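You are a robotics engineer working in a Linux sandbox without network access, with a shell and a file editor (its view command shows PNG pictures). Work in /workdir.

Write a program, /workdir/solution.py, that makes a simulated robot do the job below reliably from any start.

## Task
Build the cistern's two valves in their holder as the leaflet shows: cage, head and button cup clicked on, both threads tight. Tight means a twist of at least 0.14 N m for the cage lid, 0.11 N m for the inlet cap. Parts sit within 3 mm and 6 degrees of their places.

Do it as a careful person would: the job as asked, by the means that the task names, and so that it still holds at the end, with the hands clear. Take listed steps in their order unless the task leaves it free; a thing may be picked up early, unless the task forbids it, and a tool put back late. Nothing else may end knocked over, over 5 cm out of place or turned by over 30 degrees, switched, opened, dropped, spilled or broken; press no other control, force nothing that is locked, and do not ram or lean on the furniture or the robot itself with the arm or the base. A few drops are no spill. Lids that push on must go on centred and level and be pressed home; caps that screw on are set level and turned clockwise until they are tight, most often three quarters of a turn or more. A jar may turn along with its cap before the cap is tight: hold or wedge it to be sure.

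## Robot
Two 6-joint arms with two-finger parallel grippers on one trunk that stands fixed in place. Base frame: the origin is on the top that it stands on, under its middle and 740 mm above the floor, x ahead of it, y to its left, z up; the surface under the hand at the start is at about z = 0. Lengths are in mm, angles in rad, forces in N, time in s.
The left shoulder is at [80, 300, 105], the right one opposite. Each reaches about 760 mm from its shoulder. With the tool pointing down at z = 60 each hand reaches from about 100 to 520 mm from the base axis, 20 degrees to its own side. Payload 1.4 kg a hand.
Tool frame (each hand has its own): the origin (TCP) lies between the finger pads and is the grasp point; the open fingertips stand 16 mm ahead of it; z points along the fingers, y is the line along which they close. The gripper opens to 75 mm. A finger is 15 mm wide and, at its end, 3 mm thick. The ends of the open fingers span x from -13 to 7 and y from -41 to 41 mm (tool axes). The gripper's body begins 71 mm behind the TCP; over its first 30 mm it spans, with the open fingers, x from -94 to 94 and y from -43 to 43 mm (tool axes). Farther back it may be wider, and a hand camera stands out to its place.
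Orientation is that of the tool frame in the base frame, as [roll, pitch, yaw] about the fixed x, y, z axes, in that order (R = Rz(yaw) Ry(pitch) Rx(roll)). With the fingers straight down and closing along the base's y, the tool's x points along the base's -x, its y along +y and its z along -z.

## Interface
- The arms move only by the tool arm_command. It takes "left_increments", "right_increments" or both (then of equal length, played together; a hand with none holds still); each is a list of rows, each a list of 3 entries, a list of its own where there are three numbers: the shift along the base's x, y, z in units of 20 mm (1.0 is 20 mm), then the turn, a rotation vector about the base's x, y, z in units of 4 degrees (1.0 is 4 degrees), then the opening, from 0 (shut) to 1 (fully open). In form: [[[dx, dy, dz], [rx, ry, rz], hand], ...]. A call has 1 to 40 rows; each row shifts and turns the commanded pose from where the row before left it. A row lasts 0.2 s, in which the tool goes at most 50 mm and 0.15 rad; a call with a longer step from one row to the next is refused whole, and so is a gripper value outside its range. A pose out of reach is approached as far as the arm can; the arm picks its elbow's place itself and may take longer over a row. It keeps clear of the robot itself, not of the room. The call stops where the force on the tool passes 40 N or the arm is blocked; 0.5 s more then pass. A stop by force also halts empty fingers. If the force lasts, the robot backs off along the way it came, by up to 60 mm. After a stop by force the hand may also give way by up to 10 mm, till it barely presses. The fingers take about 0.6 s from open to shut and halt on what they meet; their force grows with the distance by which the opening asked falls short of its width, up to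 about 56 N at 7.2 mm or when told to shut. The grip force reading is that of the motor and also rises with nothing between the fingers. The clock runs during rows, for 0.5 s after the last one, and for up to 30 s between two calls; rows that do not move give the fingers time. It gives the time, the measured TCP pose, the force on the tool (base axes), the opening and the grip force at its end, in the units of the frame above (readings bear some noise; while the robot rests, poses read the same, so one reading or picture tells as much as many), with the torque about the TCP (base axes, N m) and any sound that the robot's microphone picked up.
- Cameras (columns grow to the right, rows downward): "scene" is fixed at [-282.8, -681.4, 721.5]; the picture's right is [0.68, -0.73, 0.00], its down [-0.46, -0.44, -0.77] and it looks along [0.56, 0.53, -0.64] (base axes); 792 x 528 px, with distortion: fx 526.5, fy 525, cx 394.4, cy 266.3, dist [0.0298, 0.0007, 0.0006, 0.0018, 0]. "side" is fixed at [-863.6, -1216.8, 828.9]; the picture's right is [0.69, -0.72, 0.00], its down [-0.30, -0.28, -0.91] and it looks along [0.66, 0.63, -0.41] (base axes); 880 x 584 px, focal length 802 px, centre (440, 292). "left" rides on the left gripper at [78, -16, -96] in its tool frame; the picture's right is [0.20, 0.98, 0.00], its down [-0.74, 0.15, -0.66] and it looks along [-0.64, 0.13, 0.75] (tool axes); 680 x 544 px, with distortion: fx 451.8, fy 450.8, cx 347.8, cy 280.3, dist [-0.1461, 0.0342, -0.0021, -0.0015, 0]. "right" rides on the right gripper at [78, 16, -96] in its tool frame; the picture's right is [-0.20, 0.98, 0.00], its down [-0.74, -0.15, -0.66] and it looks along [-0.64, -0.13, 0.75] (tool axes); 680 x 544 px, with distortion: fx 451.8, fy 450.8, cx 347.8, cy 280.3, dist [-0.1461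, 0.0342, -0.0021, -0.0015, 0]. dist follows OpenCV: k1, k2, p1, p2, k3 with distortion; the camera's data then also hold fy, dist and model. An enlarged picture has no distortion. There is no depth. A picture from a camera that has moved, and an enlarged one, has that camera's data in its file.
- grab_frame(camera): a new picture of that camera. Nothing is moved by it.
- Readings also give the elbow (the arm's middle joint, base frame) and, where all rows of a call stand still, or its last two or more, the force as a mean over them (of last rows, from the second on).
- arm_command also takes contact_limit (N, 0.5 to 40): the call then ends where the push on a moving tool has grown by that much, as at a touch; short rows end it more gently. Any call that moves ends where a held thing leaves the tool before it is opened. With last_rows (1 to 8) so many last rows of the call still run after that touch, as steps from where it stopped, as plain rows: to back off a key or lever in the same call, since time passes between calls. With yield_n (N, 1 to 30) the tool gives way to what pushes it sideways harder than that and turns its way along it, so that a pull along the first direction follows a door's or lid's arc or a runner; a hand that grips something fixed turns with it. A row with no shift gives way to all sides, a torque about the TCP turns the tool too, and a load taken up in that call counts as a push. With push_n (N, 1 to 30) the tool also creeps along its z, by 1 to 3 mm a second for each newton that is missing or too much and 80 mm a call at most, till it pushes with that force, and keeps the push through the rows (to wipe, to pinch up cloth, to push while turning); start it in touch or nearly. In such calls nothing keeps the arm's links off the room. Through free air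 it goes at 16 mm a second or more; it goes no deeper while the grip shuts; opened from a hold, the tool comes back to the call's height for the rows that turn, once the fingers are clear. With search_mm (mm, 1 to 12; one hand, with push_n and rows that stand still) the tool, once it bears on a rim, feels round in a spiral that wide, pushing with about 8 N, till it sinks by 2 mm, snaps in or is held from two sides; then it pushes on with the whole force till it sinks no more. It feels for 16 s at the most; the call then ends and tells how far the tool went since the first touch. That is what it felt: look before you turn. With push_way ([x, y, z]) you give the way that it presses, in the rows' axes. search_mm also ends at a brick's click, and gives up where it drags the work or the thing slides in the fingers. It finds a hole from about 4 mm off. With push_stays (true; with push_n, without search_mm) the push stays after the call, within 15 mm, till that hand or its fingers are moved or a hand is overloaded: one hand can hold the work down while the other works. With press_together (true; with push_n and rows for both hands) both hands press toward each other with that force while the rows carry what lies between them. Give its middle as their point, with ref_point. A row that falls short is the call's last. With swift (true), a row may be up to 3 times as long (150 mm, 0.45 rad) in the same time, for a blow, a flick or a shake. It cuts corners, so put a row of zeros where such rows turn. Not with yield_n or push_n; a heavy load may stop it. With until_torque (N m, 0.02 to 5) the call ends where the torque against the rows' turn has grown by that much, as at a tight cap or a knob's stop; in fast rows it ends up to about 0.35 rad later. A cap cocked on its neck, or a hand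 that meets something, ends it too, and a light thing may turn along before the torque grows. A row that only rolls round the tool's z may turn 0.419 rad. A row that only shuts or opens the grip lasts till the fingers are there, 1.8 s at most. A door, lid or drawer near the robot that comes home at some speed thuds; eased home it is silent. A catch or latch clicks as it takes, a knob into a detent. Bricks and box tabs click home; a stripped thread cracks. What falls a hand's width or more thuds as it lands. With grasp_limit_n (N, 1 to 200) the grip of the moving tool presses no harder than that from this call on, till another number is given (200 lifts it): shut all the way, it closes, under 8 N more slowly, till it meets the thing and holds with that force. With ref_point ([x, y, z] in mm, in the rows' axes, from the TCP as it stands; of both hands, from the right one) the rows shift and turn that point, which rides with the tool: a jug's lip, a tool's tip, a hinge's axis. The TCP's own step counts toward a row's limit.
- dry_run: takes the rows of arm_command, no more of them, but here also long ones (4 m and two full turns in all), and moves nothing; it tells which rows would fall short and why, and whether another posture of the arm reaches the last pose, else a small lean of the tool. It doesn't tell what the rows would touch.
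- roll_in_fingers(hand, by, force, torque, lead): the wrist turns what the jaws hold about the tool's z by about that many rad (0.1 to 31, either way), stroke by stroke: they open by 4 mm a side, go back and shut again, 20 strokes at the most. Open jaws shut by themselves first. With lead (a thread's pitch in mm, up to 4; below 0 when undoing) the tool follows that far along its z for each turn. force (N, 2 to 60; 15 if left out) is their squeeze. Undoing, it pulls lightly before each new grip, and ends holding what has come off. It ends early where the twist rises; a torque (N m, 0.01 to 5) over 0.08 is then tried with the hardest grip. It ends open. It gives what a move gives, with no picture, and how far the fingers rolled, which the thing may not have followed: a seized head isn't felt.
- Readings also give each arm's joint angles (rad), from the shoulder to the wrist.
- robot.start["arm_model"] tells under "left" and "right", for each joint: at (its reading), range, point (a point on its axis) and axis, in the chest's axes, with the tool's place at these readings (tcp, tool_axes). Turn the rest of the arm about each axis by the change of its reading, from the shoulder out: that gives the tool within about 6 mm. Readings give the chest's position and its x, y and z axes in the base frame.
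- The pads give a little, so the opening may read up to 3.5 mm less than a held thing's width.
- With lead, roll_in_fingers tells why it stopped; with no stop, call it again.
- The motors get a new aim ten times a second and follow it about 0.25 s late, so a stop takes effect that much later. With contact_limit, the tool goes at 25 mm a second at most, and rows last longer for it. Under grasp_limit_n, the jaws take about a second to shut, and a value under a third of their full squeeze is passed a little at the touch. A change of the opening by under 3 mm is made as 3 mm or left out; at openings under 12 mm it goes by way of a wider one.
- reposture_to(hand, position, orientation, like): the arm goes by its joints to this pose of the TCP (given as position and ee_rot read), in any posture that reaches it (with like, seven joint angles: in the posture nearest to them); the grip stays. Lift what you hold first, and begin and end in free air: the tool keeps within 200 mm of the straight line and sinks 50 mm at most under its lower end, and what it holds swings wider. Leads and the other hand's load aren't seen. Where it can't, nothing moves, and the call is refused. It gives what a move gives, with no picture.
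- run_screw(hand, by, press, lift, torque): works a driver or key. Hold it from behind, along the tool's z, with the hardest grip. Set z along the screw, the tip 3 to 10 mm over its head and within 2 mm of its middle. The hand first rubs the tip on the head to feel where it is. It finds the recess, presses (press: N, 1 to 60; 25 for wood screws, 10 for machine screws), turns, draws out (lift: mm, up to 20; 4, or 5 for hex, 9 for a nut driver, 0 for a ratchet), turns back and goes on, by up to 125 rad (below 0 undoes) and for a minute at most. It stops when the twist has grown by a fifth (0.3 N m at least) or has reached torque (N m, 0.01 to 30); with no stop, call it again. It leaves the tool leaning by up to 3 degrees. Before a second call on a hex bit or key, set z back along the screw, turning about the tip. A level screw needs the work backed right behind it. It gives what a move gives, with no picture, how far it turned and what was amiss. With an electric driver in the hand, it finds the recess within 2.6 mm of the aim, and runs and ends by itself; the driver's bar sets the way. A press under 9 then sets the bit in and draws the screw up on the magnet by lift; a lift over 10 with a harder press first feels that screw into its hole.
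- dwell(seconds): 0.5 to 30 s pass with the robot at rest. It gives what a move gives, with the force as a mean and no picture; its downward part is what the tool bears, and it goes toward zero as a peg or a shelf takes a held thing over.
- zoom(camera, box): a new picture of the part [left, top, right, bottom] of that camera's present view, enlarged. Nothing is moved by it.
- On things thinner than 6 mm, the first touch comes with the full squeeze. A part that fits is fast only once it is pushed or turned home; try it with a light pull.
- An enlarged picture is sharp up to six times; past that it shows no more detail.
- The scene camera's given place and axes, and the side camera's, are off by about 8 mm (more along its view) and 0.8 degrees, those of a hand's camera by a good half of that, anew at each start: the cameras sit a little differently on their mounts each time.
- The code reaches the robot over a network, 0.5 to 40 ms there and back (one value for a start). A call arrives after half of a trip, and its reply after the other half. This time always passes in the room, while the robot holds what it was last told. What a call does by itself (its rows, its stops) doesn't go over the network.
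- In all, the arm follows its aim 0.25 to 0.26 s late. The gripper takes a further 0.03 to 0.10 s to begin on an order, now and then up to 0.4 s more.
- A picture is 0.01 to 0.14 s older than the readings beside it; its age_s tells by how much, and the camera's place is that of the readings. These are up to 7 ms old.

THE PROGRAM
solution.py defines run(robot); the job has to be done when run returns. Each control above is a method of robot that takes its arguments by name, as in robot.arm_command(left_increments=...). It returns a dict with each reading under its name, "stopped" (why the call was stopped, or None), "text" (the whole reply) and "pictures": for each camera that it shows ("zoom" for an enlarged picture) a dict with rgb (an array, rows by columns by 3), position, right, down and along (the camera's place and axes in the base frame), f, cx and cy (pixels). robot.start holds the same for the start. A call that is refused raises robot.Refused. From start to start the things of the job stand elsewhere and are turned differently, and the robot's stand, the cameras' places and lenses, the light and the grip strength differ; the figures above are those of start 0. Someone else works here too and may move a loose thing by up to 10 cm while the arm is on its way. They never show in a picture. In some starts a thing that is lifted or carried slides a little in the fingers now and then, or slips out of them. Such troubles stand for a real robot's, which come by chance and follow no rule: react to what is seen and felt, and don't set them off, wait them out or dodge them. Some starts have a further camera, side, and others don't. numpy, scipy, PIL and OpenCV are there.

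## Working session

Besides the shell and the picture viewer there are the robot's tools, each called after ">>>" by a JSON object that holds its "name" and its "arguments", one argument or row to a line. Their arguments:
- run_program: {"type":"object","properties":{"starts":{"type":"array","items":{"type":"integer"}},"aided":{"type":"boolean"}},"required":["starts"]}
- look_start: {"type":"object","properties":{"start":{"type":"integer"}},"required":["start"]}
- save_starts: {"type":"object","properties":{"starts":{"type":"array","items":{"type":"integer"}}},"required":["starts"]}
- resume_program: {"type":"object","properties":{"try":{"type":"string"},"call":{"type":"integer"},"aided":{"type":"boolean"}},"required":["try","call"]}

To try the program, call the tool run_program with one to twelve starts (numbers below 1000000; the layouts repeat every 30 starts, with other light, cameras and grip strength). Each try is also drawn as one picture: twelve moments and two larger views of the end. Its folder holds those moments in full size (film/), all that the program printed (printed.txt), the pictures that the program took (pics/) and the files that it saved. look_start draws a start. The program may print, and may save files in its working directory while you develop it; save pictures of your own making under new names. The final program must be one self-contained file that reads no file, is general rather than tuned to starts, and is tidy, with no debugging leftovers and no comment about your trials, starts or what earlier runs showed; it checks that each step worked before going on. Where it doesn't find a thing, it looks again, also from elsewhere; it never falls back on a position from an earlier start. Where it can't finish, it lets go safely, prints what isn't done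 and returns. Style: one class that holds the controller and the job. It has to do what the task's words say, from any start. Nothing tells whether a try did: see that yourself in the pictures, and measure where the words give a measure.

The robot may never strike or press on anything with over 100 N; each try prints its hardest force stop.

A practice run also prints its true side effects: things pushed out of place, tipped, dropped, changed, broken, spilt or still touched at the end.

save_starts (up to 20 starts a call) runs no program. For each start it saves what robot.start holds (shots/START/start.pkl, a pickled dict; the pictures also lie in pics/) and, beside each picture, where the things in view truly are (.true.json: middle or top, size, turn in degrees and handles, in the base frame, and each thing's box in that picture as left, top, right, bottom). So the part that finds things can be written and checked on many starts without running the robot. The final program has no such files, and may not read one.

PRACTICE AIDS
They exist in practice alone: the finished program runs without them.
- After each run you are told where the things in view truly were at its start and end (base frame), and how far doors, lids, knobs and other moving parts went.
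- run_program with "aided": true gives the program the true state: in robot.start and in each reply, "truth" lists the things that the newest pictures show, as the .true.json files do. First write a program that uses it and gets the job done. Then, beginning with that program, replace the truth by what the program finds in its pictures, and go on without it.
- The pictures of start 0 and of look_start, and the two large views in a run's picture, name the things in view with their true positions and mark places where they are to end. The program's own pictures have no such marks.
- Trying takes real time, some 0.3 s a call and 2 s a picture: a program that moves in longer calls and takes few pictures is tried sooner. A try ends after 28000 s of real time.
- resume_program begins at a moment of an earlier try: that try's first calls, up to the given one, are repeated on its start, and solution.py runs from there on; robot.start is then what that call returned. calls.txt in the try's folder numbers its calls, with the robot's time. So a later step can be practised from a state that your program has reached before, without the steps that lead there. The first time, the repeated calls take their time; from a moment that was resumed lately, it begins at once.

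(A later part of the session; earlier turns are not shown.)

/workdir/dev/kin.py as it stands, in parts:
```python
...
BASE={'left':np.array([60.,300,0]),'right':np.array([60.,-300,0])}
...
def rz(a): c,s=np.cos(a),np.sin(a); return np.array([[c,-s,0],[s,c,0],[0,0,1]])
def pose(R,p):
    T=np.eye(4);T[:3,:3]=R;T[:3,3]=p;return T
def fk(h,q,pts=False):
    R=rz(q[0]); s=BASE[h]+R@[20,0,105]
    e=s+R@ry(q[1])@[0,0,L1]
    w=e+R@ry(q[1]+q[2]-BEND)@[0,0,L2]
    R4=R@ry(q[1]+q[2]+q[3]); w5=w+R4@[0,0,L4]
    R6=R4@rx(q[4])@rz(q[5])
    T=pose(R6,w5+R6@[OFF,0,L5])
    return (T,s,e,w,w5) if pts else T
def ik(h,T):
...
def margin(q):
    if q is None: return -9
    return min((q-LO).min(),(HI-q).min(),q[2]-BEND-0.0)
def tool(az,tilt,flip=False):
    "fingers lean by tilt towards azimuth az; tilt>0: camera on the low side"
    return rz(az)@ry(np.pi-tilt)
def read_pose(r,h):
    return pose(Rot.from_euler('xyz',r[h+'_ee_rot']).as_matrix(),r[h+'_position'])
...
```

```bash
cd /workdir; cat > dev/exp.py <<'E'
import numpy as np, cv2, pickle
from kin import *
def project(p,X):
    X=np.atleast_2d(X)-p['position']; x=X@p['right'];y=X@p['down'];z=X@p['along']; x=x/z;y=y/z
    d=p.get('dist')
    if d is not None:
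        r2=x*x+y*y; k=1+d[0]*r2+d[1]*r2*r2+d[4]*r2**3
        x,y=x*k+2*d[2]*x*y+d[3]*(r2+2*x*x),y*k+d[2]*(r2+2*y*y)+2*d[3]*x*y
    return np.c_[p['f']*x+p['cx'],p.get('fy',p['f'])*y+p['cy']]
class Ctl:
    def __init__(s,robot):
        s.robot=robot; s.r=robot.start; s.cmd={h:read_pose(s.r,h) for h in BASE}; s.g={h:1.0 for h in BASE}
        s.he={}; s.log=[]
        for h in BASE:
            p=s.r['pictures'][h]; s.he[h]=np.linalg.inv(s.cmd[h])@pose(np.c_[p['right'],p['down'],p['along']],p['position'])
    def rows(s,h,Ts,g=None,**k):
        if g is not None: s.g[h]=g
        rows=[];A=s.cmd[h]
        for B in Ts:
            rows.append([list((B[:3,3]-A[:3,3])/20),list(Rot.from_matrix(B[:3,:3]@A[:3,:3].T).as_rotvec()/np.radians(4)),s.g[h]]);A=B
        for i in range(0,len(rows),40):
            s.r=s.robot.arm_command(**{h+'_increments':rows[i:i+40]},**k)
            if s.r['stopped'] or 'out of reach' in s.r['text']: print('STOP',s.r['stopped'],[l for l in s.r['text'].split('\n') if 'reach' in l])
        s.cmd[h]=A; return s.r
    def jmove(s,h,T):
        a,b=ik(h,s.cmd[h]),ik(h,T); n=2
        while True:
            Ts=[fk(h,a+(b-a)*u) for u in np.linspace(0,1,n)]
            if all(np.linalg.norm(A[:3,3]-B[:3,3])<35 and Rot.from_matrix(A[:3,:3]@B[:3,:3].T).magnitude()<.13 for A,B in zip(Ts,Ts[1:])): break
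            n+=1
        return s.rows(h,Ts[1:]+[T])
    def lin(s,h,T,step=20,g=None,**k):
        A=s.cmd[h]; d=T[:3,3]-A[:3,3]; w=Rot.from_matrix(T[:3,:3]@A[:3,:3].T).as_rotvec()
        n=int(max(np.linalg.norm(d)/step,np.linalg.norm(w)/.1))+1
        return s.rows(h,[pose(Rot.from_rotvec(w*u).as_matrix()@A[:3,:3],A[:3,3]+d*u) for u in np.arange(1,n+1)/n],g,**k)
    def snap(s,cam,tag='',box=None):
        r=s.robot.grab_frame(camera=cam) if box is None else s.robot.zoom(camera=cam,box=[int(v) for v in box])
        p=r['pictures'][cam if box is None else 'zoom']
        s.log.append(dict(cam=cam,tag=tag,pic=p,zoom=box is not None,r={k:v for k,v in s.r.items() if k not in('pictures','text','truth')},cmd={h:s.cmd[h].copy() for h in BASE},truth=r.get('truth')))
        return p
    def zoom_at(s,cam,p,X,size,tag=''):
        u=project(p,X)[0]; w=size*p['f']/((X-p['position'])@p['along'])/2; H,W=p['rgb'].shape[:2]
        if not(0<u[0]<W and 0<u[1]<H): return
        return s.snap(cam,tag,[max(0,u[0]-w),max(0,u[1]-w),min(W,u[0]+w),min(H,u[1]+w)])
    def save(s): pickle.dump(s.log,open('log.pkl','wb'))
E
cat > solution.py <<'E'
import sys; sys.path.insert(0,'/workdir/dev')
from exp import *
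def run(robot):
    c=Ctl(robot); st=robot.start; sc=st['pictures']['side']; print(sc['position'],sc['along'])
    h='right'
    X=np.array([330,-480,150.])
    v=X+[0,0,100]-sc['position']; v/=np.linalg.norm(v); u=np.cross(v,[0,0,1]); u/=np.linalg.norm(u); d=np.cross(v,u)
    for tag,R in (('y',np.c_[np.cross(v,d),v,d]),('-y',np.c_[np.cross(-v,d),-v,d]),('x',np.c_[v,np.cross(d,v),d]),('-x',np.c_[-v,np.cross(d,-v),d])):
        T=pose(R,X); m=margin(ik(h,T)); print(tag,m)
        if m>0.02:
            c.jmove(h,T); c.zoom_at('side',sc,X-d*90,300,'grip'+tag)
            c.rows(h,[T]*4,0.0); c.zoom_at('side',sc,X-d*40,200,'gripc'+tag); c.rows(h,[T]*4,1.0)
    for t in st['truth']:
        for cam in ('scene',):
            c.zoom_at(cam,st['pictures'][cam],np.array(t['centre']),max(t['size'])*1.3+60,t['name'])
    c.save()
E
```

```text
(no output)
```

>>> {"name": "run_program", "arguments": {
  "starts": [1],
  "aided": true
}}

```text
start 1: the program ran to its end; ended at 0 s after 16 calls; force stops 0; side effects: none; picture: runs/005_start1/film.png
truly, at the start (base frame, mm): large gasket middle [439.0, -8.0, 6.0], turned -25.0 degrees; valve seat middle [575.0, -87.0, 77.0], turned 14.0 degrees; flush seal middle [185.0, -280.0, 8.0], turned 12.0 degrees; lift tube middle [160.0, 65.0, 43.0], turned 37.0 degrees; flush float middle [233.0, -199.0, 18.0], turned 161.0 degrees; full flush ring middle [486.0, -188.0, 11.0], turned -62.0 degrees; half flush stud middle [74.0, -108.0, 16.0], turned 153.0 degrees; small gasket middle [216.0, -353.0, 5.0], turned 52.0 degrees; inlet riser middle [475.0, -504.0, 16.0], turned -174.0 degrees; height ring middle [242.0, -640.0, 7.0], turned -179.0 degrees; inlet float middle [286.0, -279.0, 24.0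], turned 101.0 degrees; inlet diaphragm middle [467.0, -756.0, 14.0], turned 159.0 degrees; valve cage middle [204.0, -94.0, 28.0], turned 176.0 degrees; cage lid middle [431.0, 186.0, 14.0], turned 175.0 degrees; button cup middle [327.0, -44.0, 14.0], turned -118.0 degrees; inlet head middle [331.0, -564.0, 19.0], turned -142.0 degrees
truly, at the end (base frame, mm): large gasket middle [439.0, -8.0, 6.0], turned -25.0 degrees; valve seat middle [575.0, -87.0, 77.0], turned 14.0 degrees; flush seal middle [185.0, -280.0, 8.0], turned 12.0 degrees; lift tube middle [160.0, 65.0, 43.0], turned 37.0 degrees; flush float middle [233.0, -199.0, 18.0], turned 161.0 degrees; full flush ring middle [486.0, -188.0, 11.0], turned -62.0 degrees; half flush stud middle [74.0, -108.0, 16.0], turned 153.0 degrees; small gasket middle [216.0, -353.0, 5.0], turned 52.0 degrees; inlet riser middle [475.0, -504.0, 16.0], turned -174.0 degrees; height ring middle [242.0, -640.0, 7.0], turned -179.0 degrees; inlet float middle [286.0, -279.0, 24.0], turned 101.0 degrees; inlet diaphragm middle [467.0, -756.0, 14.0], turned 159.0 degrees; valve cage middle [204.0, -94.0, 28.0], turned 176.0 degrees; cage lid middle [431.0, 186.0, 14.0], turned 175.0 degrees; button cup middle [327.0, -44.0, 14.0], turned -118.0 degrees; inlet head middle [331.0, -564.0, 19.0], turned -142.0 degrees
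[ -685.  -1174.3   598.6] [ 0.6898  0.6351 -0.3475]
y -0.09920060069151004
-y -0.48974144891905835
x -0.04001870739383051
-x -0.054265238933531634
```

```bash
cd /workdir; cat > solution.py <<'E'
import sys; sys.path.insert(0,'/workdir/dev')
from exp import *
def run(robot):
    c=Ctl(robot); st=robot.start; sc=st['pictures']['side']
    h='right'
    X=np.array([330,-480,90.])
    v=X+[0,0,100]-sc['position']; v/=np.linalg.norm(v); u=np.cross(v,[0,0,1]); u/=np.linalg.norm(u); d=np.cross(v,u)
    for tag,R in (('y',np.c_[np.cross(v,d),v,d]),('x',np.c_[v,np.cross(d,v),d]),('-x',np.c_[-v,np.cross(d,-v),d])):
        T=pose(R,X); m=margin(ik(h,T)); print(tag,m)
        if m>0.02:
            c.jmove(h,T); c.zoom_at('side',sc,X-d*90,300,'grip'+tag)
            c.rows(h,[T]*4,0.0); c.zoom_at('side',sc,X-d*40,200,'gripc'+tag); c.rows(h,[T]*4,1.0)
    home={h:pose(tool(np.radians(s*40),.3),BASE[h]+[230,s*200,170]) for h,s in (('left',1),('right',-1))}
    for h in BASE: c.jmove(h,home[h])
    th={t['name']:t for t in st['truth']}
    pts={n:np.array(t['centre']) for n,t in th.items()}
    pts['inlet cap']=np.array([163,-440,15.]); pts['flush']=np.array([395,-215,35.]); pts['inlet']=np.array([375,-365,35.])
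    for h in BASE:
      for n,X in pts.items():
        if (X[1]>-100)!=(h=='left'): continue
        for el in (27,70):
            best=None
            for az in range(-180,180,15):
              for D in range(200,460,20):
                R=tool(np.radians(az),np.radians(90-el-41)); C=R@c.he[h][:3,:3]
                p=X-C[:,2]*D-R@c.he[h][:3,3]; T=pose(R,p)
                if p[2]<115 or not 150<p[0]<470 or margin(ik(h,T))<.08: continue
                b=p-R[:,2]*150
                if np.hypot(*b[:2])<220 or b[0]>490 or b[0]<150: continue
                if best is None or D<best[0]: best=(D,T)
            if best is None: print('none',n,el); continue
            c.jmove(h,best[1]); p=c.snap(h,f'{n} {el}')
            c.zoom_at(h,p,X,max(th[n]['size'] if n in th else [60])*1.1+best[0]*.13,f'{n} {el}')
      c.jmove(h,home[h])
    c.save()
E
```

```text
(no output)
```

>>> {"name": "run_program", "arguments": {
  "starts": [1],
  "aided": true
}}

```text
start 1: the program ran to its end; ended at 123 s after 97 calls; force stops 0; side effects: none; picture: runs/006_start1/film.png
truly, at the start (base frame, mm): large gasket middle [439.0, -8.0, 6.0], turned -25.0 degrees; valve seat middle [575.0, -87.0, 77.0], turned 14.0 degrees; flush seal middle [185.0, -280.0, 8.0], turned 12.0 degrees; lift tube middle [160.0, 65.0, 43.0], turned 37.0 degrees; flush float middle [233.0, -199.0, 18.0], turned 161.0 degrees; full flush ring middle [486.0, -188.0, 11.0], turned -62.0 degrees; half flush stud middle [74.0, -108.0, 16.0], turned 153.0 degrees; small gasket middle [216.0, -353.0, 5.0], turned 52.0 degrees; inlet riser middle [475.0, -504.0, 16.0], turned -174.0 degrees; height ring middle [242.0, -640.0, 7.0], turned -179.0 degrees; inlet float middle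 [286.0, -279.0, 24.0], turned 101.0 degrees; inlet diaphragm middle [467.0, -756.0, 14.0], turned 159.0 degrees; valve cage middle [204.0, -94.0, 28.0], turned 176.0 degrees; cage lid middle [431.0, 186.0, 14.0], turned 175.0 degrees; button cup middle [327.0, -44.0, 14.0], turned -118.0 degrees; inlet head middle [331.0, -564.0, 19.0], turned -142.0 degrees
truly, at the end (base frame, mm): large gasket middle [439.0, -8.0, 6.0], turned -25.0 degrees; valve seat middle [575.0, -87.0, 77.0], turned 14.0 degrees; flush seal middle [185.0, -280.0, 8.0], turned 12.0 degrees; lift tube middle [160.0, 65.0, 43.0], turned 37.0 degrees; flush float middle [233.0, -199.0, 18.0], turned 161.0 degrees; full flush ring middle [486.0, -188.0, 11.0], turned -62.0 degrees; half flush stud middle [74.0, -108.0, 16.0], turned 153.0 degrees; small gasket middle [216.0, -353.0, 5.0], turned 52.0 degrees; inlet riser middle [475.0, -504.0, 16.0], turned -174.0 degrees; height ring middle [242.0, -640.0, 7.0], turned -179.0 degrees; inlet float middle [286.0, -279.0, 24.0], turned 101.0 degrees; inlet diaphragm middle [467.0, -756.0, 14.0], turned 159.0 degrees; valve cage middle [204.0, -94.0, 28.0], turned 176.0 degrees; cage lid middle [431.0, 186.0, 14.0], turned 175.0 degrees; button cup middle [327.0, -44.0, 14.0], turned -118.0 degrees; inlet head middle [331.0, -564.0, 19.0], turned -142.0 degrees
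y 0.1206800080741568
x 0.05560145097441627
-x 0.15758320817322935
none large gasket 70
none valve seat 70
none lift tube 70
none flush seal 27
none flush float 27
none full flush ring 70
none half flush stud 27
none half flush stud 70
none small gasket 27
none inlet float 27
none inlet diaphragm 70
none inlet cap 27
```

```bash
cd /workdir; cat > dev/mont.py <<'E'
import numpy as np, cv2, pickle, glob
def last(): return sorted(glob.glob('/workdir/runs/*'))[-1]
def mont(ims,tags=None,cols=5,w=320,h=None,out='/workdir/pics/m1.png'):
    h=h or w; rows=(len(ims)+cols-1)//cols; W=np.zeros((rows*h,cols*w,3),np.uint8)
    for i,im in enumerate(ims):
        s=min(w/im.shape[1],h/im.shape[0]); a=cv2.resize(np.ascontiguousarray(im),None,fx=s,fy=s,interpolation=cv2.INTER_AREA if s<1 else cv2.INTER_CUBIC)[:h,:w]
        if tags: cv2.putText(a,str(tags[i]),(2,12),0,.45,(255,255,0),1)
        W[i//cols*h:i//cols*h+a.shape[0],i%cols*w:i%cols*w+a.shape[1]]=a
    cv2.imwrite(out,W[:,:,::-1])
E
cd dev; python3 -c "
from mont import *
L=pickle.load(open(last()+'/log.pkl','rb'))
Z=[(i,l) for i,l in enumerate(L) if l['zoom']]
mont([l['pic']['rgb'] for i,l in Z[:6]],[l['tag'] for i,l in Z[:6]],3,500,out='../pics/m2.png')
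mont([l['pic']['rgb'] for i,l in Z[6:]],[f\"{i} {l['tag']}\" for i,l in Z[6:]],6,280)
"
```

```text
(no output)
```

View /workdir/pics/m2.png

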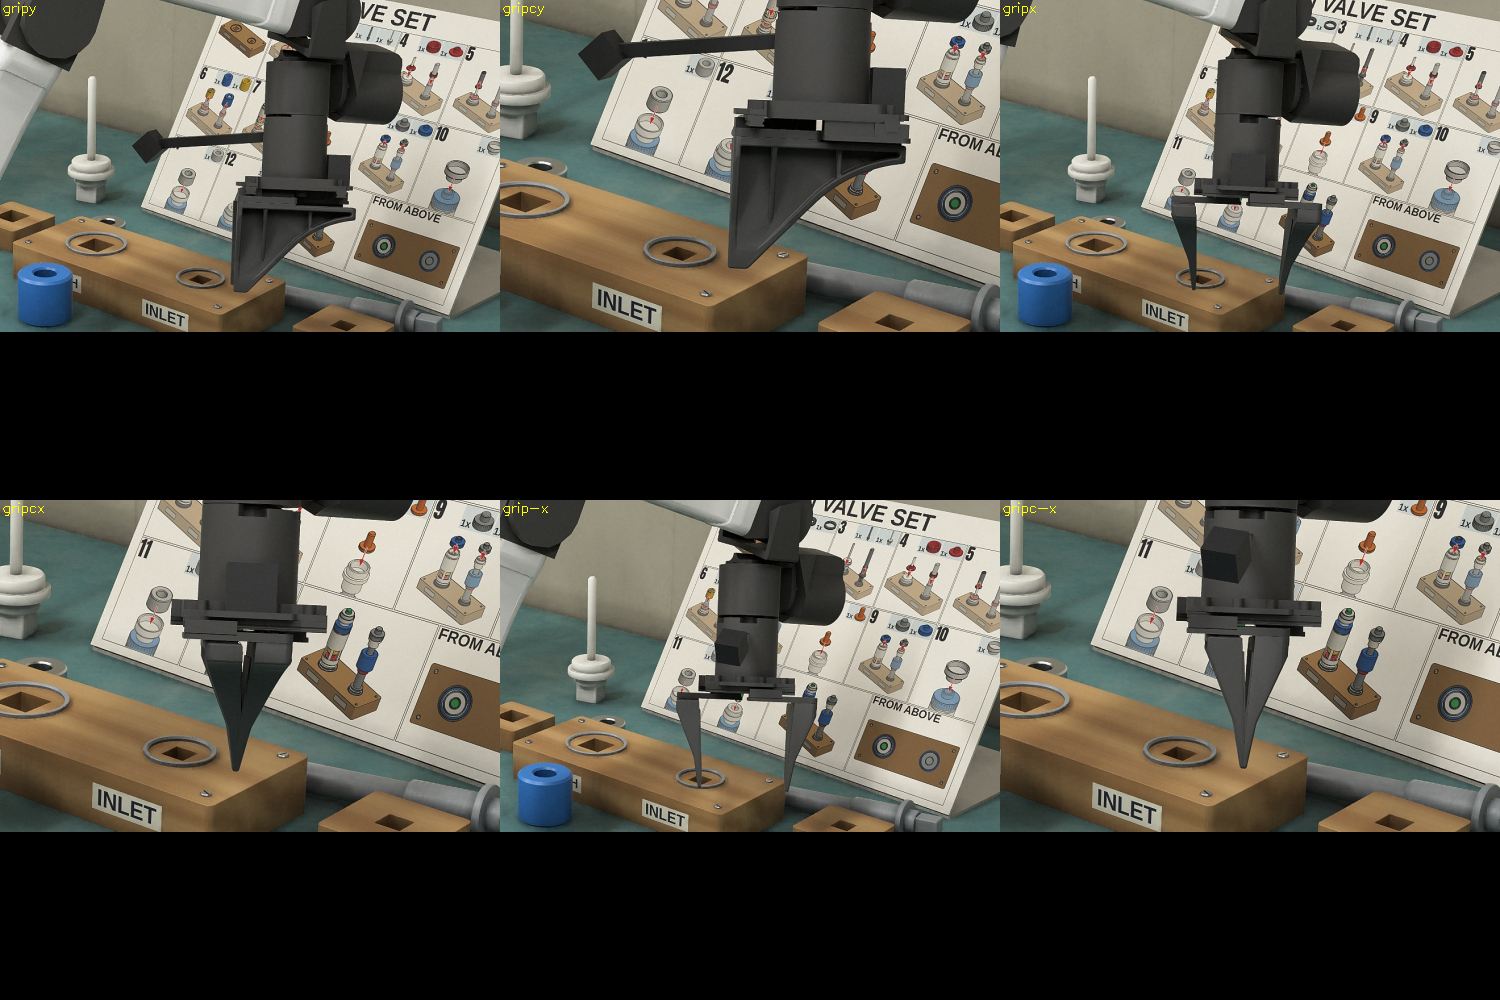

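View /workdir/pics/m1.png

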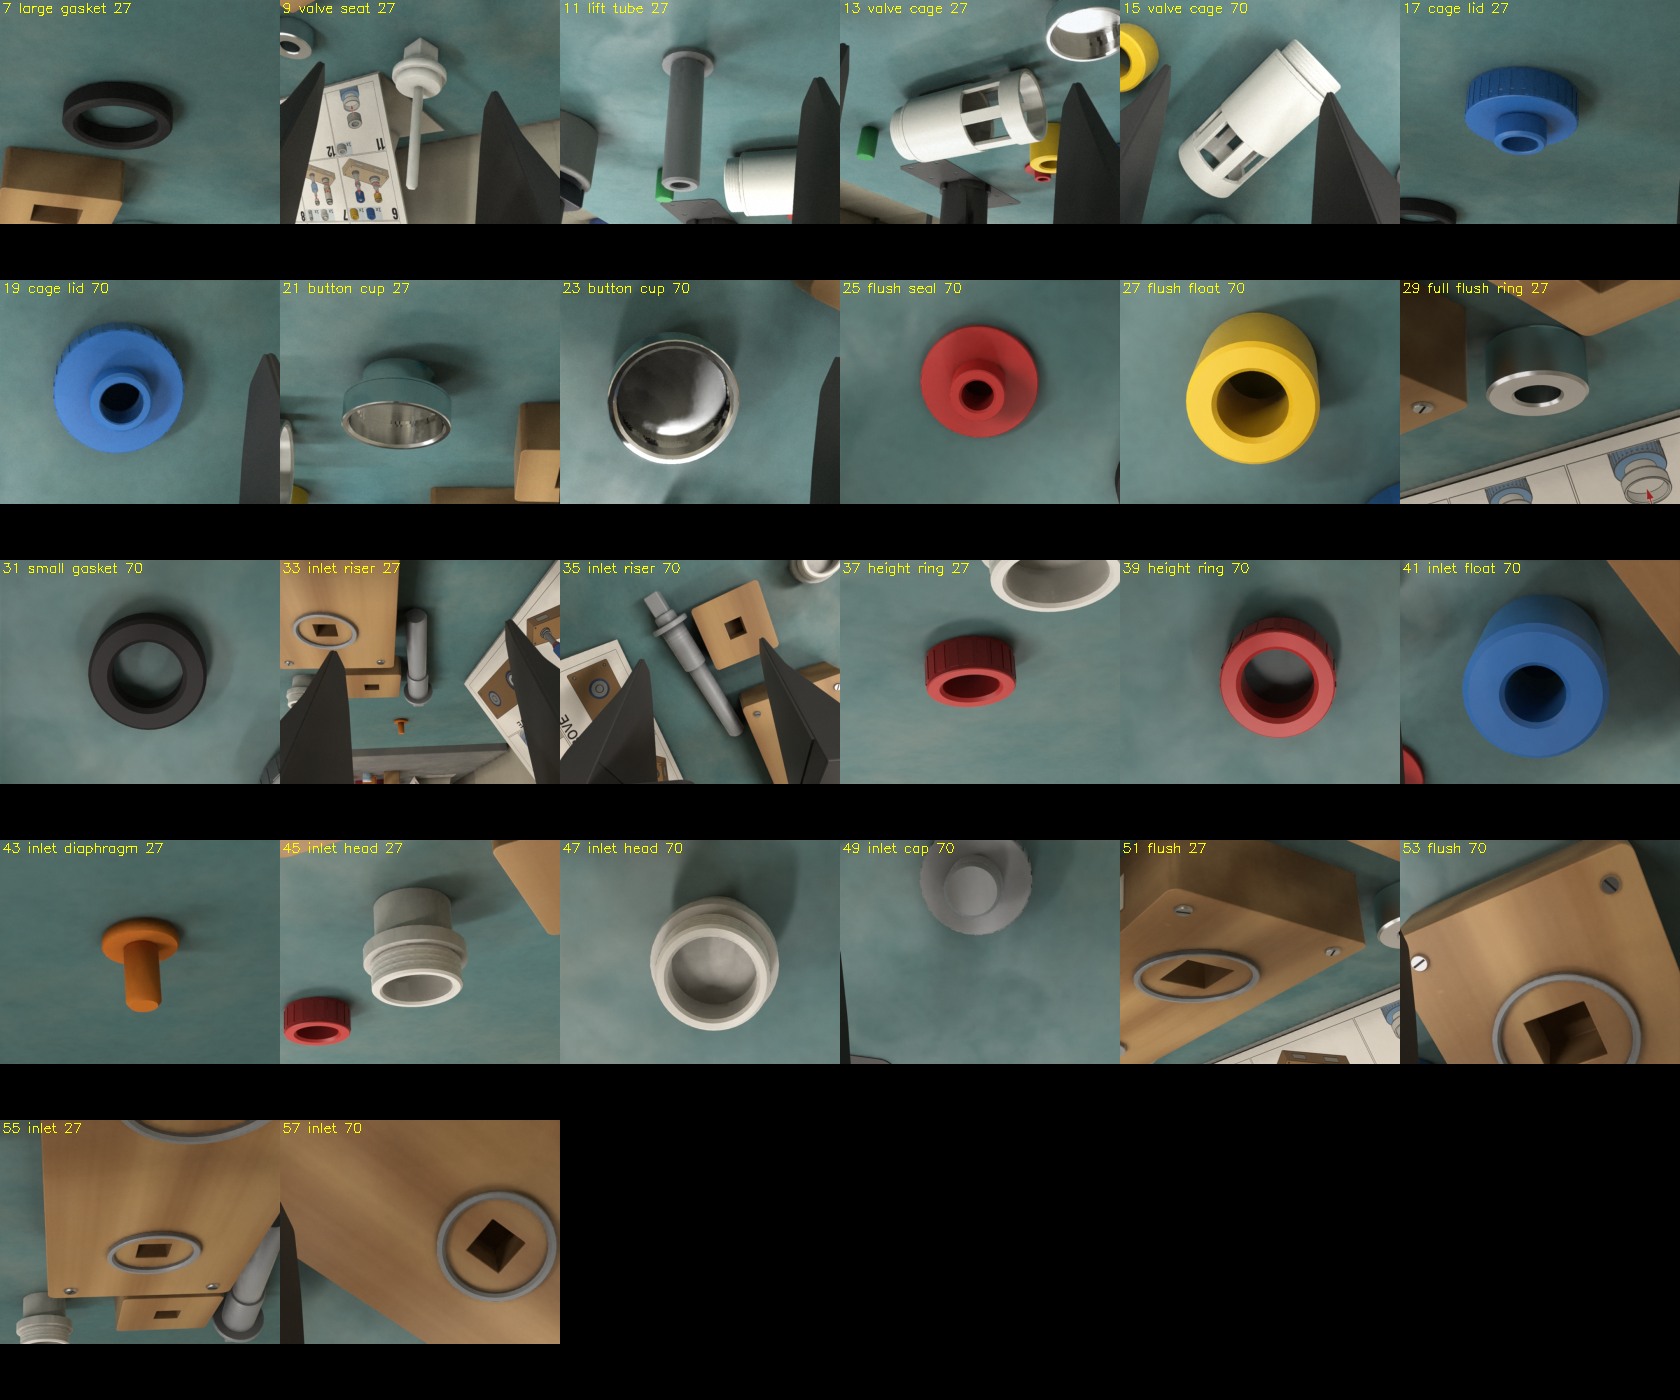

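```bash
cd /workdir/dev; python3 -c "
from mont import *
L=pickle.load(open('../runs/006_start1/log.pkl','rb'))
S=pickle.load(open('../runs/005_start1/log.pkl','rb'))
def cr(i,x0,y0,x1,y1): 
    s=680/280; return L[i]['pic']['rgb'][int(y0*s):int(y1*s),int(x0*s):int(x1*s)][::-1,::-1]
ims=[cr(9,90,25,190,125),cr(13,40,50,220,180),cr(15,50,25,230,205),cr(35,70,20,200,190),cr(45,70,35,200,175),cr(21,50,60,185,185),cr(17,55,50,190,170),cr(29,70,30,200,150)]
ims+=[l['pic']['rgb'][100:424,234:558] for l in S if l['tag'] in('inlet riser','flush seal','half flush stud','valve seat')]
mont(ims,None,4,420)
"
```

```text
(no output)
```

View /workdir/pics/m1.png

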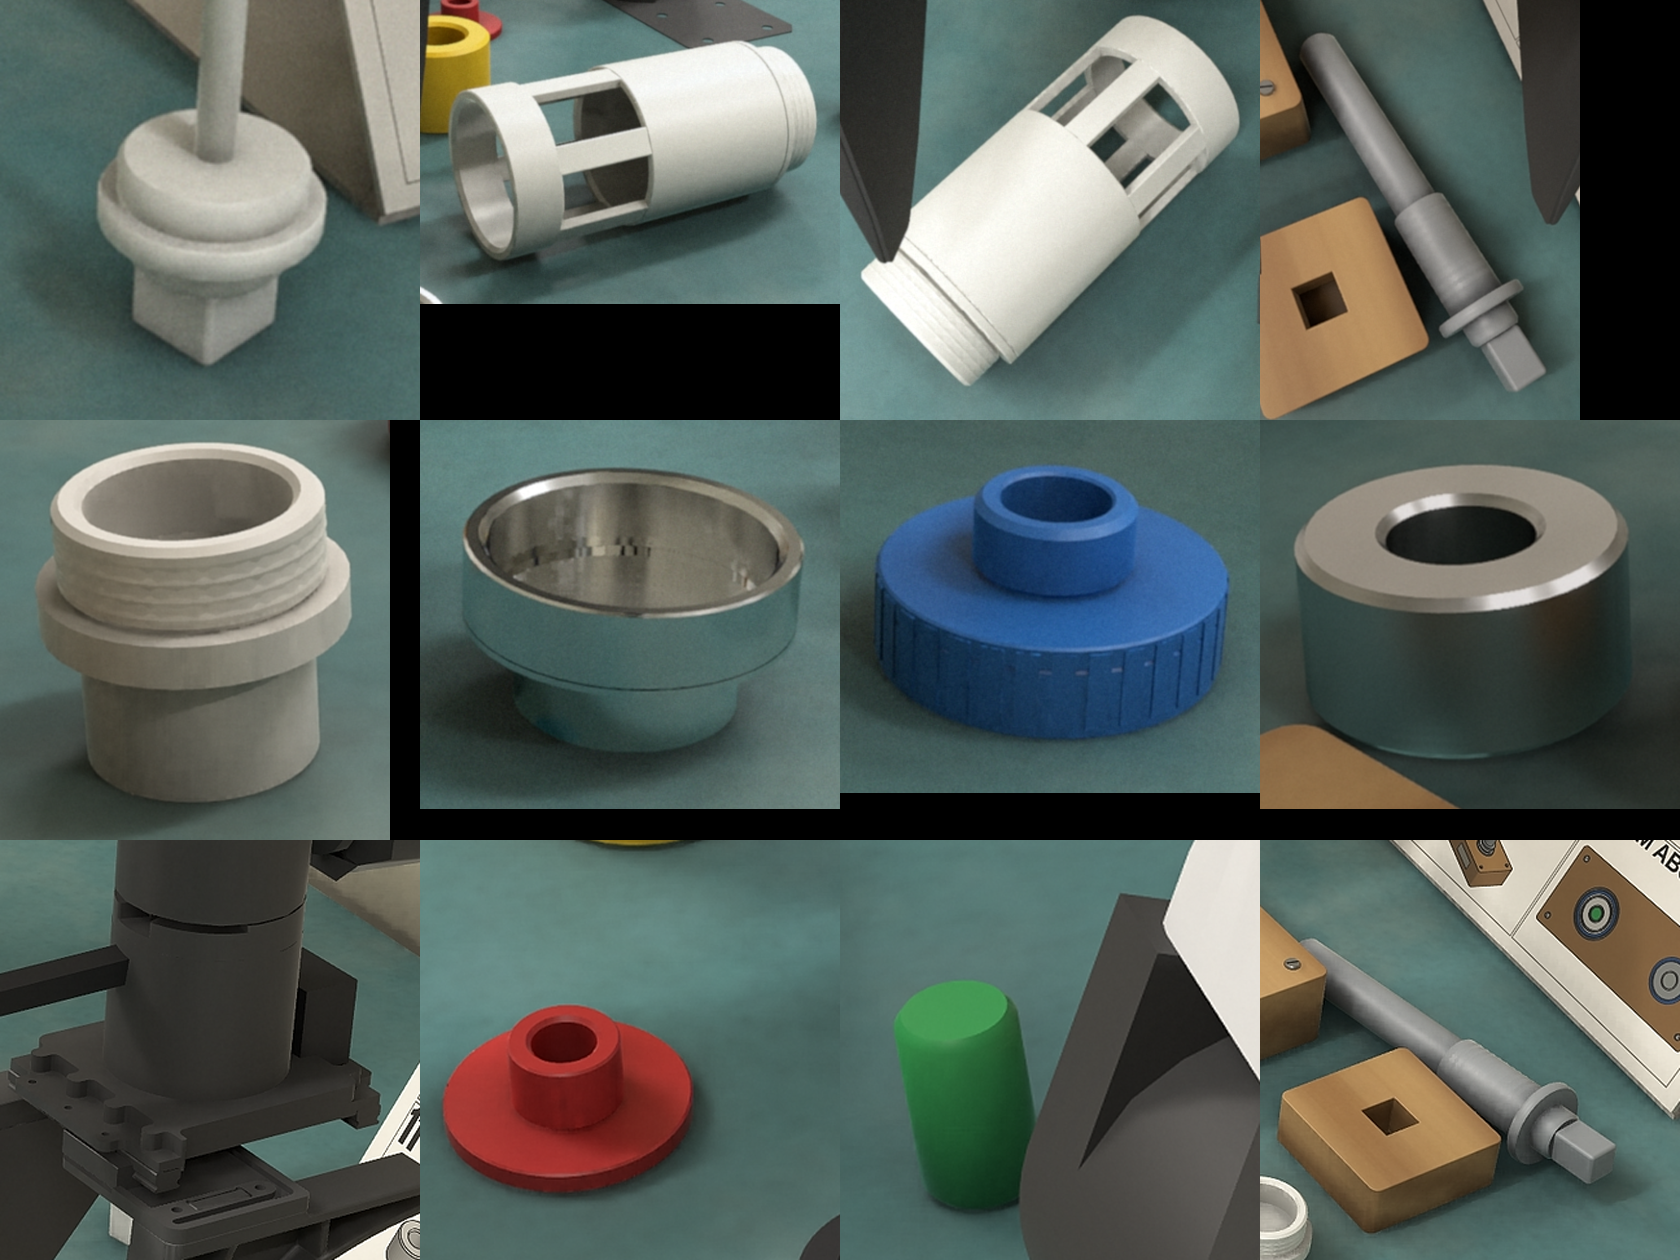

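```bash
cd /workdir; cat > dev/vis0.py <<'E'
import numpy as np, cv2
from kin import *
PROF={
'large gasket':[(20.5,0),(28,0),(28,11),(20.5,11)],
'small gasket':[(12.5,0),(20,0),(20,10),(12.5,10)],
'valve seat':[(0,22),(19.5,22),(19.5,33),(28,33),(28,40),(24,40),(24,51),(22.5,52.5),(5,52.5),(5,151),(3.5,153),(0,153)],
'flush seal':[(5.7,0),(20,0),(20,4),(9,4),(9,16),(7,16),(5.7,15)],
'lift tube':[(6,0),(16,0),(16,3),(10.5,3),(10.5,85),(9.5,86),(7,86),(6,85)],
'flush float':[(11.5,0),(21,0),(21,34.5),(19.5,36),(13,36),(11.5,34.5)],
'full flush ring':[(9,0),(19,0),(20,1),(20,20.5),(18.5,22),(10.3,22),(9,21)],
'half flush stud':[(0,0),(7,0),(8.5,2),(8.5,28),(7,31),(0,31)],
'inlet riser':[(0,22),(12,22),(12,32),(20,32),(20,37),(13.5,37),(13.5,80),(10,80),(10,190),(8.5,192),(0,192)],
'height ring':[(11,0),(16,0),(16,13),(15,14),(12,14),(11,13)],
'inlet float':[(11.5,0),(26.5,0),(26.5,46),(24.5,48),(13,48),(11.5,46.5)],
'inlet diaphragm':[(0,0),(12.5,0),(13.5,1),(13.5,4),(6,4),(6,26),(5,27),(0,27)],
'valve cage':[(24.7,0),(28,0),(28,107),(25,107),(25,120),(20,120),(20,104),(24.7,104)],
'cage lid':[(8.5,0),(28,0),(28,16),(12,16),(12,27),(11,28),(8.5,28)],
'button cup':[(0,0),(16,0),(16,12),(25,12),(25,26),(24,27),(22.5,27),(21.5,26),(21.5,15),(0,15)],
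'inlet head':[(0,0),(16.5,0),(16.5,20),(21,20),(21,27),(18,27),(18,37),(17,38),(14.3,38),(14.3,24),(0,24)],
'inlet cap':[(0,0),(22,0),(22,16),(11,16),(11,29),(10,30),(0,30)],
'ring1':[(29.5,0),(33,0),(33,3),(29.5,3)],
'ring2':[(21.5,0),(25,0),(25,3),(21.5,3)],
}
PEG={'valve seat':(13.5,22),'inlet riser':(8.5,22)}
def view(p):
    im=p['rgb']; f=p['f']
    if 'dist' in p:
        K=np.array([[f,0,p['cx']],[0,p['fy'],p['cy']],[0,0,1]]); N=K.copy(); N[1,1]=f
        m=cv2.initUndistortRectifyMap(K,np.array(p['dist']),None,N,im.shape[1::-1],cv2.CV_32FC1)
        im=cv2.remap(im,*m,cv2.INTER_CUBIC,borderMode=cv2.BORDER_REPLICATE)
    C=np.c_[p['right'],p['down'],p['along']]; u,_,v=np.linalg.svd(C)
    return dict(rgb=im,im=cv2.GaussianBlur(im.astype(np.float32),(0,0),.8),f=f,c=np.array([p['cx'],p['cy']]),T=pose(u@v,p['position']))
def inv(T):
    return pose(T[:3,:3].T,-T[:3,:3].T@T[:3,3])
def app(T,P): return P@T[:3,:3].T+T[:3,3]
def proj(v,X): return X[...,:2]/X[...,2:]*v['f']+v['c']
_G={}
def grid(pr):
    k=pr.tobytes()
    if k not in _G:
        g=np.zeros((1000,200),np.uint8); m=np.r_[pr]; m=np.c_[np.where(m[:,0]==0,-3,m[:,0]),m[:,1]]
        cv2.fillPoly(g,[np.round((m*4+[0,40])*16).astype(np.int32)],1,shift=4); _G[k]=cv2.erode(g,np.ones((3,3),np.uint8))
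    return _G[k]
def contour(pr,peg,eye,step):
    "points, tangents, and (vertex a, vertex b, u, angle) of each"
    pr=np.array(pr,float); n=len(pr); A=[];d=np.hypot(*eye[:2]); a0=np.arctan2(eye[1],eye[0])
    for i,(r,z) in enumerate(pr):
        if r>0:
            m=max(8,int(2*np.pi*r/step)); A.append(np.c_[np.full(m,i),np.full(m,i),np.zeros(m),np.arange(m)*2*np.pi/m])
        r2,z2=pr[(i+1)%n]
        if z2-z>1.5 and r>0:
            c=(r+(eye[2]-z)*(r2-r)/(z2-z))/d
            if abs(c)<1:
                m=max(1,int((z2-z)/step)); u=(np.arange(m)+.5)/m
                for s in(-1,1): A.append(np.c_[np.full(m,i),np.full(m,(i+1)%n),u,np.full(m,a0+s*np.arccos(c))])
    A=np.vstack(A); i,j=A[:,0].astype(int),A[:,1].astype(int); rz_=pr[i]+(pr[j]-pr[i])*A[:,2:3]; c,s=np.cos(A[:,3]),np.sin(A[:,3])
    P=np.c_[rz_[:,0]*c,rz_[:,0]*s,rz_[:,1]]; e=pr[j]-pr[i]
    t=np.where((i==j)[:,None],np.c_[-s,c,0*c],np.c_[e[:,0]*c,e[:,0]*s,e[:,1]])
    if peg:
        a,h=peg; K=np.array([[a,a,0],[-a,a,0],[-a,-a,0],[a,-a,0.]])
        for k in range(4):
            for B in (K[(k+1)%4],K[k]+[0,0,h]):
                m=max(2,int(np.linalg.norm(B-K[k])/step)); u=(np.arange(m)[:,None]+.5)/m
                P=np.r_[P,K[k]+(B-K[k])*u]; t=np.r_[t,np.tile(B-K[k],(m,1))]; A=np.r_[A,np.full((m,4),-1)]
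    w=eye-P; w/=np.linalg.norm(w,axis=1)[:,None]
    L=np.minimum(2*pr[:,0].max()/np.maximum(np.hypot(w[:,0],w[:,1]),1e-3),pr[:,1].max()/np.maximum(abs(w[:,2]),1e-3))
    Q=P[:,None]+w[:,None]*(0.7+L[:,None]*np.linspace(0,1,40)**1.6)[...,None]
    g=grid(pr); hid=g[np.clip(Q[...,2]*4+40.5,0,999).astype(int),np.clip(np.hypot(Q[...,0],Q[...,1])*4+.5,0,199).astype(int)]>0
    if peg: hid|=(abs(Q[...,:2]).max(-1)<a-.3)&(Q[...,2]>.3)&(Q[...,2]<h)
    ok=~hid.any(1)
    return P[ok],t[ok]/np.linalg.norm(t[ok],axis=1)[:,None],A[ok]
def normals(v,X,t):
    u=proj(v,X); d=proj(v,X+t*.01)-u; l=np.linalg.norm(d,axis=1)[:,None]+1e-12; d/=l
    return u,np.c_[-d[:,1],d[:,0]]
def edges(v,u,n,L):
    s=np.arange(-L-2,L+2.01,.5); t=np.c_[n[:,1],-n[:,0]]; I=0
    for k in(-1.5,0,1.5):
        m=(u[:,None]+n[:,None]*s[None,:,None]+t[:,None]*k).astype(np.float32)
        I=I+cv2.remap(v['im'],m,None,cv2.INTER_LINEAR,borderMode=cv2.BORDER_REPLICATE)/3
    g=np.linalg.norm(I[:,3:-1][:,1:]-I[:,:-4][:,:],axis=2)/2 if 0 else np.linalg.norm(I[:,4:]-I[:,:-4],axis=2)/2
    s=s[2:-2]; pk=(g[:,1:-1]>=g[:,:-2])&(g[:,1:-1]>g[:,2:]); sc=np.sqrt(g[:,1:-1])*pk*np.exp(-(s[1:-1]/L)**2)
    k=sc.argmax(1)+1; r=np.arange(len(u)); a,b,c=g[r,k-1],g[r,k],g[r,k+1]
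    off=s[k]+.25*(a-c)/np.minimum(a-2*b+c,-1e-6)
    H,W=v['im'].shape[:2]; ok=(sc.max(1)>0)&(u[:,0]>3)&(u[:,1]>3)&(u[:,0]<W-4)&(u[:,1]<H-4)
    return np.where(ok,off,0),np.where(ok,b,0)
def shift_search(v,u,n,R,cap=8):
    "best image shift of the outline"
    if 'st' not in v:
        gx=cv2.Sobel(v['im'],-1,1,0)/8;gy=cv2.Sobel(v['im'],-1,0,1)/8
        xx,yy,xy=(gx*gx).sum(2),(gy*gy).sum(2),(gx*gy).sum(2); m=np.sqrt(xx+yy)+1e-6; k=np.minimum(m,cap)/cap/m**2
        v['st']=[cv2.GaussianBlur(a*k,(0,0),1.5) for a in(xx-yy,2*xy)]
    H,W=v['im'].shape[:2]; K=np.zeros((2,H,W),np.float32); ok=(u[:,0]>0)&(u[:,1]>0)&(u[:,0]<W-1)&(u[:,1]<H-1); u,n=u[ok],n[ok]; i=np.round(u).astype(int)
    np.add.at(K[0],(i[:,1],i[:,0]),n[:,0]**2-n[:,1]**2); np.add.at(K[1],(i[:,1],i[:,0]),2*n[:,0]*n[:,1])
    S=sum(cv2.matchTemplate(cv2.copyMakeBorder(a,R,R,R,R,cv2.BORDER_CONSTANT),k,cv2.TM_CCORR) for a,k in zip(v['st'],K))/max(1,len(u))
    y,x=np.unravel_index(S.argmax(),S.shape); return np.array([x-R,y-R]),S.max()
def draw(im,u,col=(255,0,255),s=1):
    for x,y in u:
        if 0<=x<im.shape[1]/s and 0<=y<im.shape[0]/s: cv2.circle(im,(int(((x+.5)*s-.5)*16),int(((y+.5)*s-.5)*16)),10,col,-1,cv2.LINE_AA,4)
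E
cat > dev/ba.py <<'E'
from vis0 import *
from mont import *
import scipy.sparse as sp, scipy.sparse.linalg as sl, json
np.set_printoptions(precision=2,suppress=True,linewidth=200)
L=pickle.load(open('../runs/006_start1/log.pkl','rb'))[6:]
S=pickle.load(open('../runs/005_start1/log.pkl','rb'))
st=pickle.load(open('../shots/1/start.pkl','rb'))
th={t['name']:t for t in json.load(open('../shots/1/pics/000_scene.true.json'))['things']}
obj={}
for n,t in th.items():
    R=rz(np.radians(t['yaw'])); h=t['size'][2]
    if t['tilt']==0: obj[n]=pose(R,[*t['centre'][:2],0])
cams=[];views=[]
cams.append(view(st['pictures']['scene'])['T']); views.append((0,view(st['pictures']['scene']),'scene'))
for l in S: views.append((0,view(l['pic']),l['tag']))
meta=[None]
for l in L:
    v=view(l['pic'])
    if not l['zoom']: cams.append(v['T']); meta.append(l)
    views.append((len(cams)-1,v,l['tag']))
def outl(v,T,n,O,px=5):
    M=inv(T)@O; X=app(M,np.array([0,0,20.]))
    if X[2]<60: return
    u=proj(v,X); H,W=v['im'].shape[:2]
    if not(-30<u[0]<W+30 and -30<u[1]<H+30): return
    P,t,A=contour(PROF[n],PEG.get(n),inv(M)[:3,3],max(.7,px*X[2]/v['f']))
    X=app(M,P); u,nn=normals(v,X,t@M[:3,:3].T); return P,X,u,nn,A
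# coarse turn of every camera
for c in range(len(cams)):
    v=[w for k,w,_ in views if k==c][0]
    o=[x for x in (outl(v,cams[c],n,O,3) for n,O in obj.items()) if x]
    d,s=shift_search(v,np.vstack([x[2] for x in o]),np.vstack([x[3] for x in o]),60)
    cams[c]=cams[c]@pose(Rot.from_rotvec([d[1]/v['f'],-d[0]/v['f'],0]).as_matrix(),[0,0,0])
    for Ls in (14,10,7,5,4,3,3,2):
        J=[];r=[];w=[]
        for n,O in obj.items():
            x=outl(v,cams[c],n,O,3)
            if not x: continue
            P,X,u,nn,A=x; off,g=edges(v,u,nn,Ls)
            a=np.c_[nn,-(nn*X[:,:2]).sum(1)/X[:,2]]*v['f']/X[:,2:]
            J.append(-np.c_[np.cross(X,a),a]); r.append(off); w.append(np.minimum(g/10,1)/(1+(off/(Ls*.4))**2))
        J,r,w=np.vstack(J),np.concatenate(r),np.concatenate(w)
        dx=np.linalg.solve(J.T*w@J+np.diag([1e5]*3+[1.]*3)*Ls,J.T*w@r); cams[c]=cams[c]@pose(Rot.from_rotvec(dx[:3]).as_matrix(),dx[3:])
    E=inv(v['T'])@cams[c]; print(c,d,round(s,2),np.degrees(Rot.from_matrix(E[:3,:3]).as_rotvec()),E[:3,3],round(np.average(abs(r),weights=w),2))
pickle.dump((cams,obj),open('ba0.pkl','wb'))
ims=[]
for c in (0,3,6,9,12,15,18,21,24):
    v=[w for k,w,_ in views if k==c][0]; im=v['rgb'].copy()
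    for n,O in obj.items():
        x=outl(v,cams[c],n,O,5)
        if x: draw(im,x[2])
    ims.append(im)
mont(ims,None,3,540,430)
E
cd dev; python3 ba.py
```

```text
0 [-8  2] 0.44 [0.22 0.72 0.36] [ 0.04  1.43 -7.82] 0.45
1 [-16   3] 0.21 [0.47 1.77 1.38] [ 0.23  1.21 -6.54] 0.54
2 [-5  0] 0.56 [0.22 1.22 0.78] [-3.45  3.12 -5.46] 0.49
3 [-14  -1] 0.18 [0.05 1.77 0.94] [ 0.39 -2.25 -2.73] 0.51
4 [-17   7] 0.29 [1.28 1.5  0.95] [ 3.65  1.83 -5.  ] 0.51
5 [ 2 12] 0.5 [-0.06  0.75 -0.22] [-3.89 -6.03 -0.59] 0.58
6 [-11   3] 0.22 [0.64 1.03 0.29] [ 3.29  1.   -6.02] 0.56
7 [-17  -2] 0.45 [0.6  1.75 0.33] [ 1.74  2.94 -8.55] 0.41
8 [-11   5] 0.32 [0.77 1.66 0.69] [-1.17  0.86 -3.86] 0.6
9 [-23   1] 0.34 [1.17 1.86 0.42] [ 3.72  4.43 -5.07] 0.54
10 [ 3 -6] 0.48 [-1.11  0.74 -1.46] [-2.01 -3.19  6.97] 0.61
11 [-8 -4] 0.55 [-1.39  1.23 -1.19] [-2.56 -2.95  5.56] 0.62
12 [11 -7] 0.3 [-0.48 -1.41 -0.8 ] [ 1.72  2.19 -1.31] 0.66
13 [  4 -11] 0.48 [-1.76  0.81 -1.53] [-5.62 -6.59  7.23] 0.54
14 [ -9 -12] 0.28 [-1.11  0.97 -1.59] [-1.64 -2.04 -0.55] 0.45
15 [8 5] 0.74 [ 0.84 -0.72  0.09] [-1.01  0.2   0.73] 0.36
16 [-1  1] 0.52 [-0.61  0.7  -1.4 ] [-2.32 -3.42 -0.02] 0.57
17 [ 8 -8] 0.64 [-0.75 -1.21 -0.55] [ 0.41 -1.29  3.99] 0.77
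18 [-5 -2] 0.52 [-1.25  0.93 -1.21] [-2.62 -4.76  6.85] 0.54
19 [9 1] 0.54 [ 0.91 -0.8  -0.39] [-0.64  1.46  2.95] 0.46
20 [-5 -4] 0.46 [-1.11  0.95 -0.83] [-2.31 -4.05  0.26] 0.5
21 [6 5] 0.57 [ 0.09 -0.63 -0.71] [-1.73 -1.75  2.84] 0.66
22 [ 9 -9] 0.56 [-0.83 -0.19 -2.03] [-3.6  -3.81  5.43] 0.61
23 [-17 -19] 0.29 [-2.31  1.72 -0.05] [ 0.   -0.5  -2.46] 0.73
24 [-14  -7] 0.23 [-0.93  2.34  0.04] [-5.58  0.51  0.1 ] 0.61
25 [-13 -13] 0.38 [-1.08  1.8   0.03] [-1.96  1.76 -1.87] 0.61
26 [-10  -5] 0.39 [-1.09  1.9  -0.35] [-6.06 -2.41  0.91] 0.6
```

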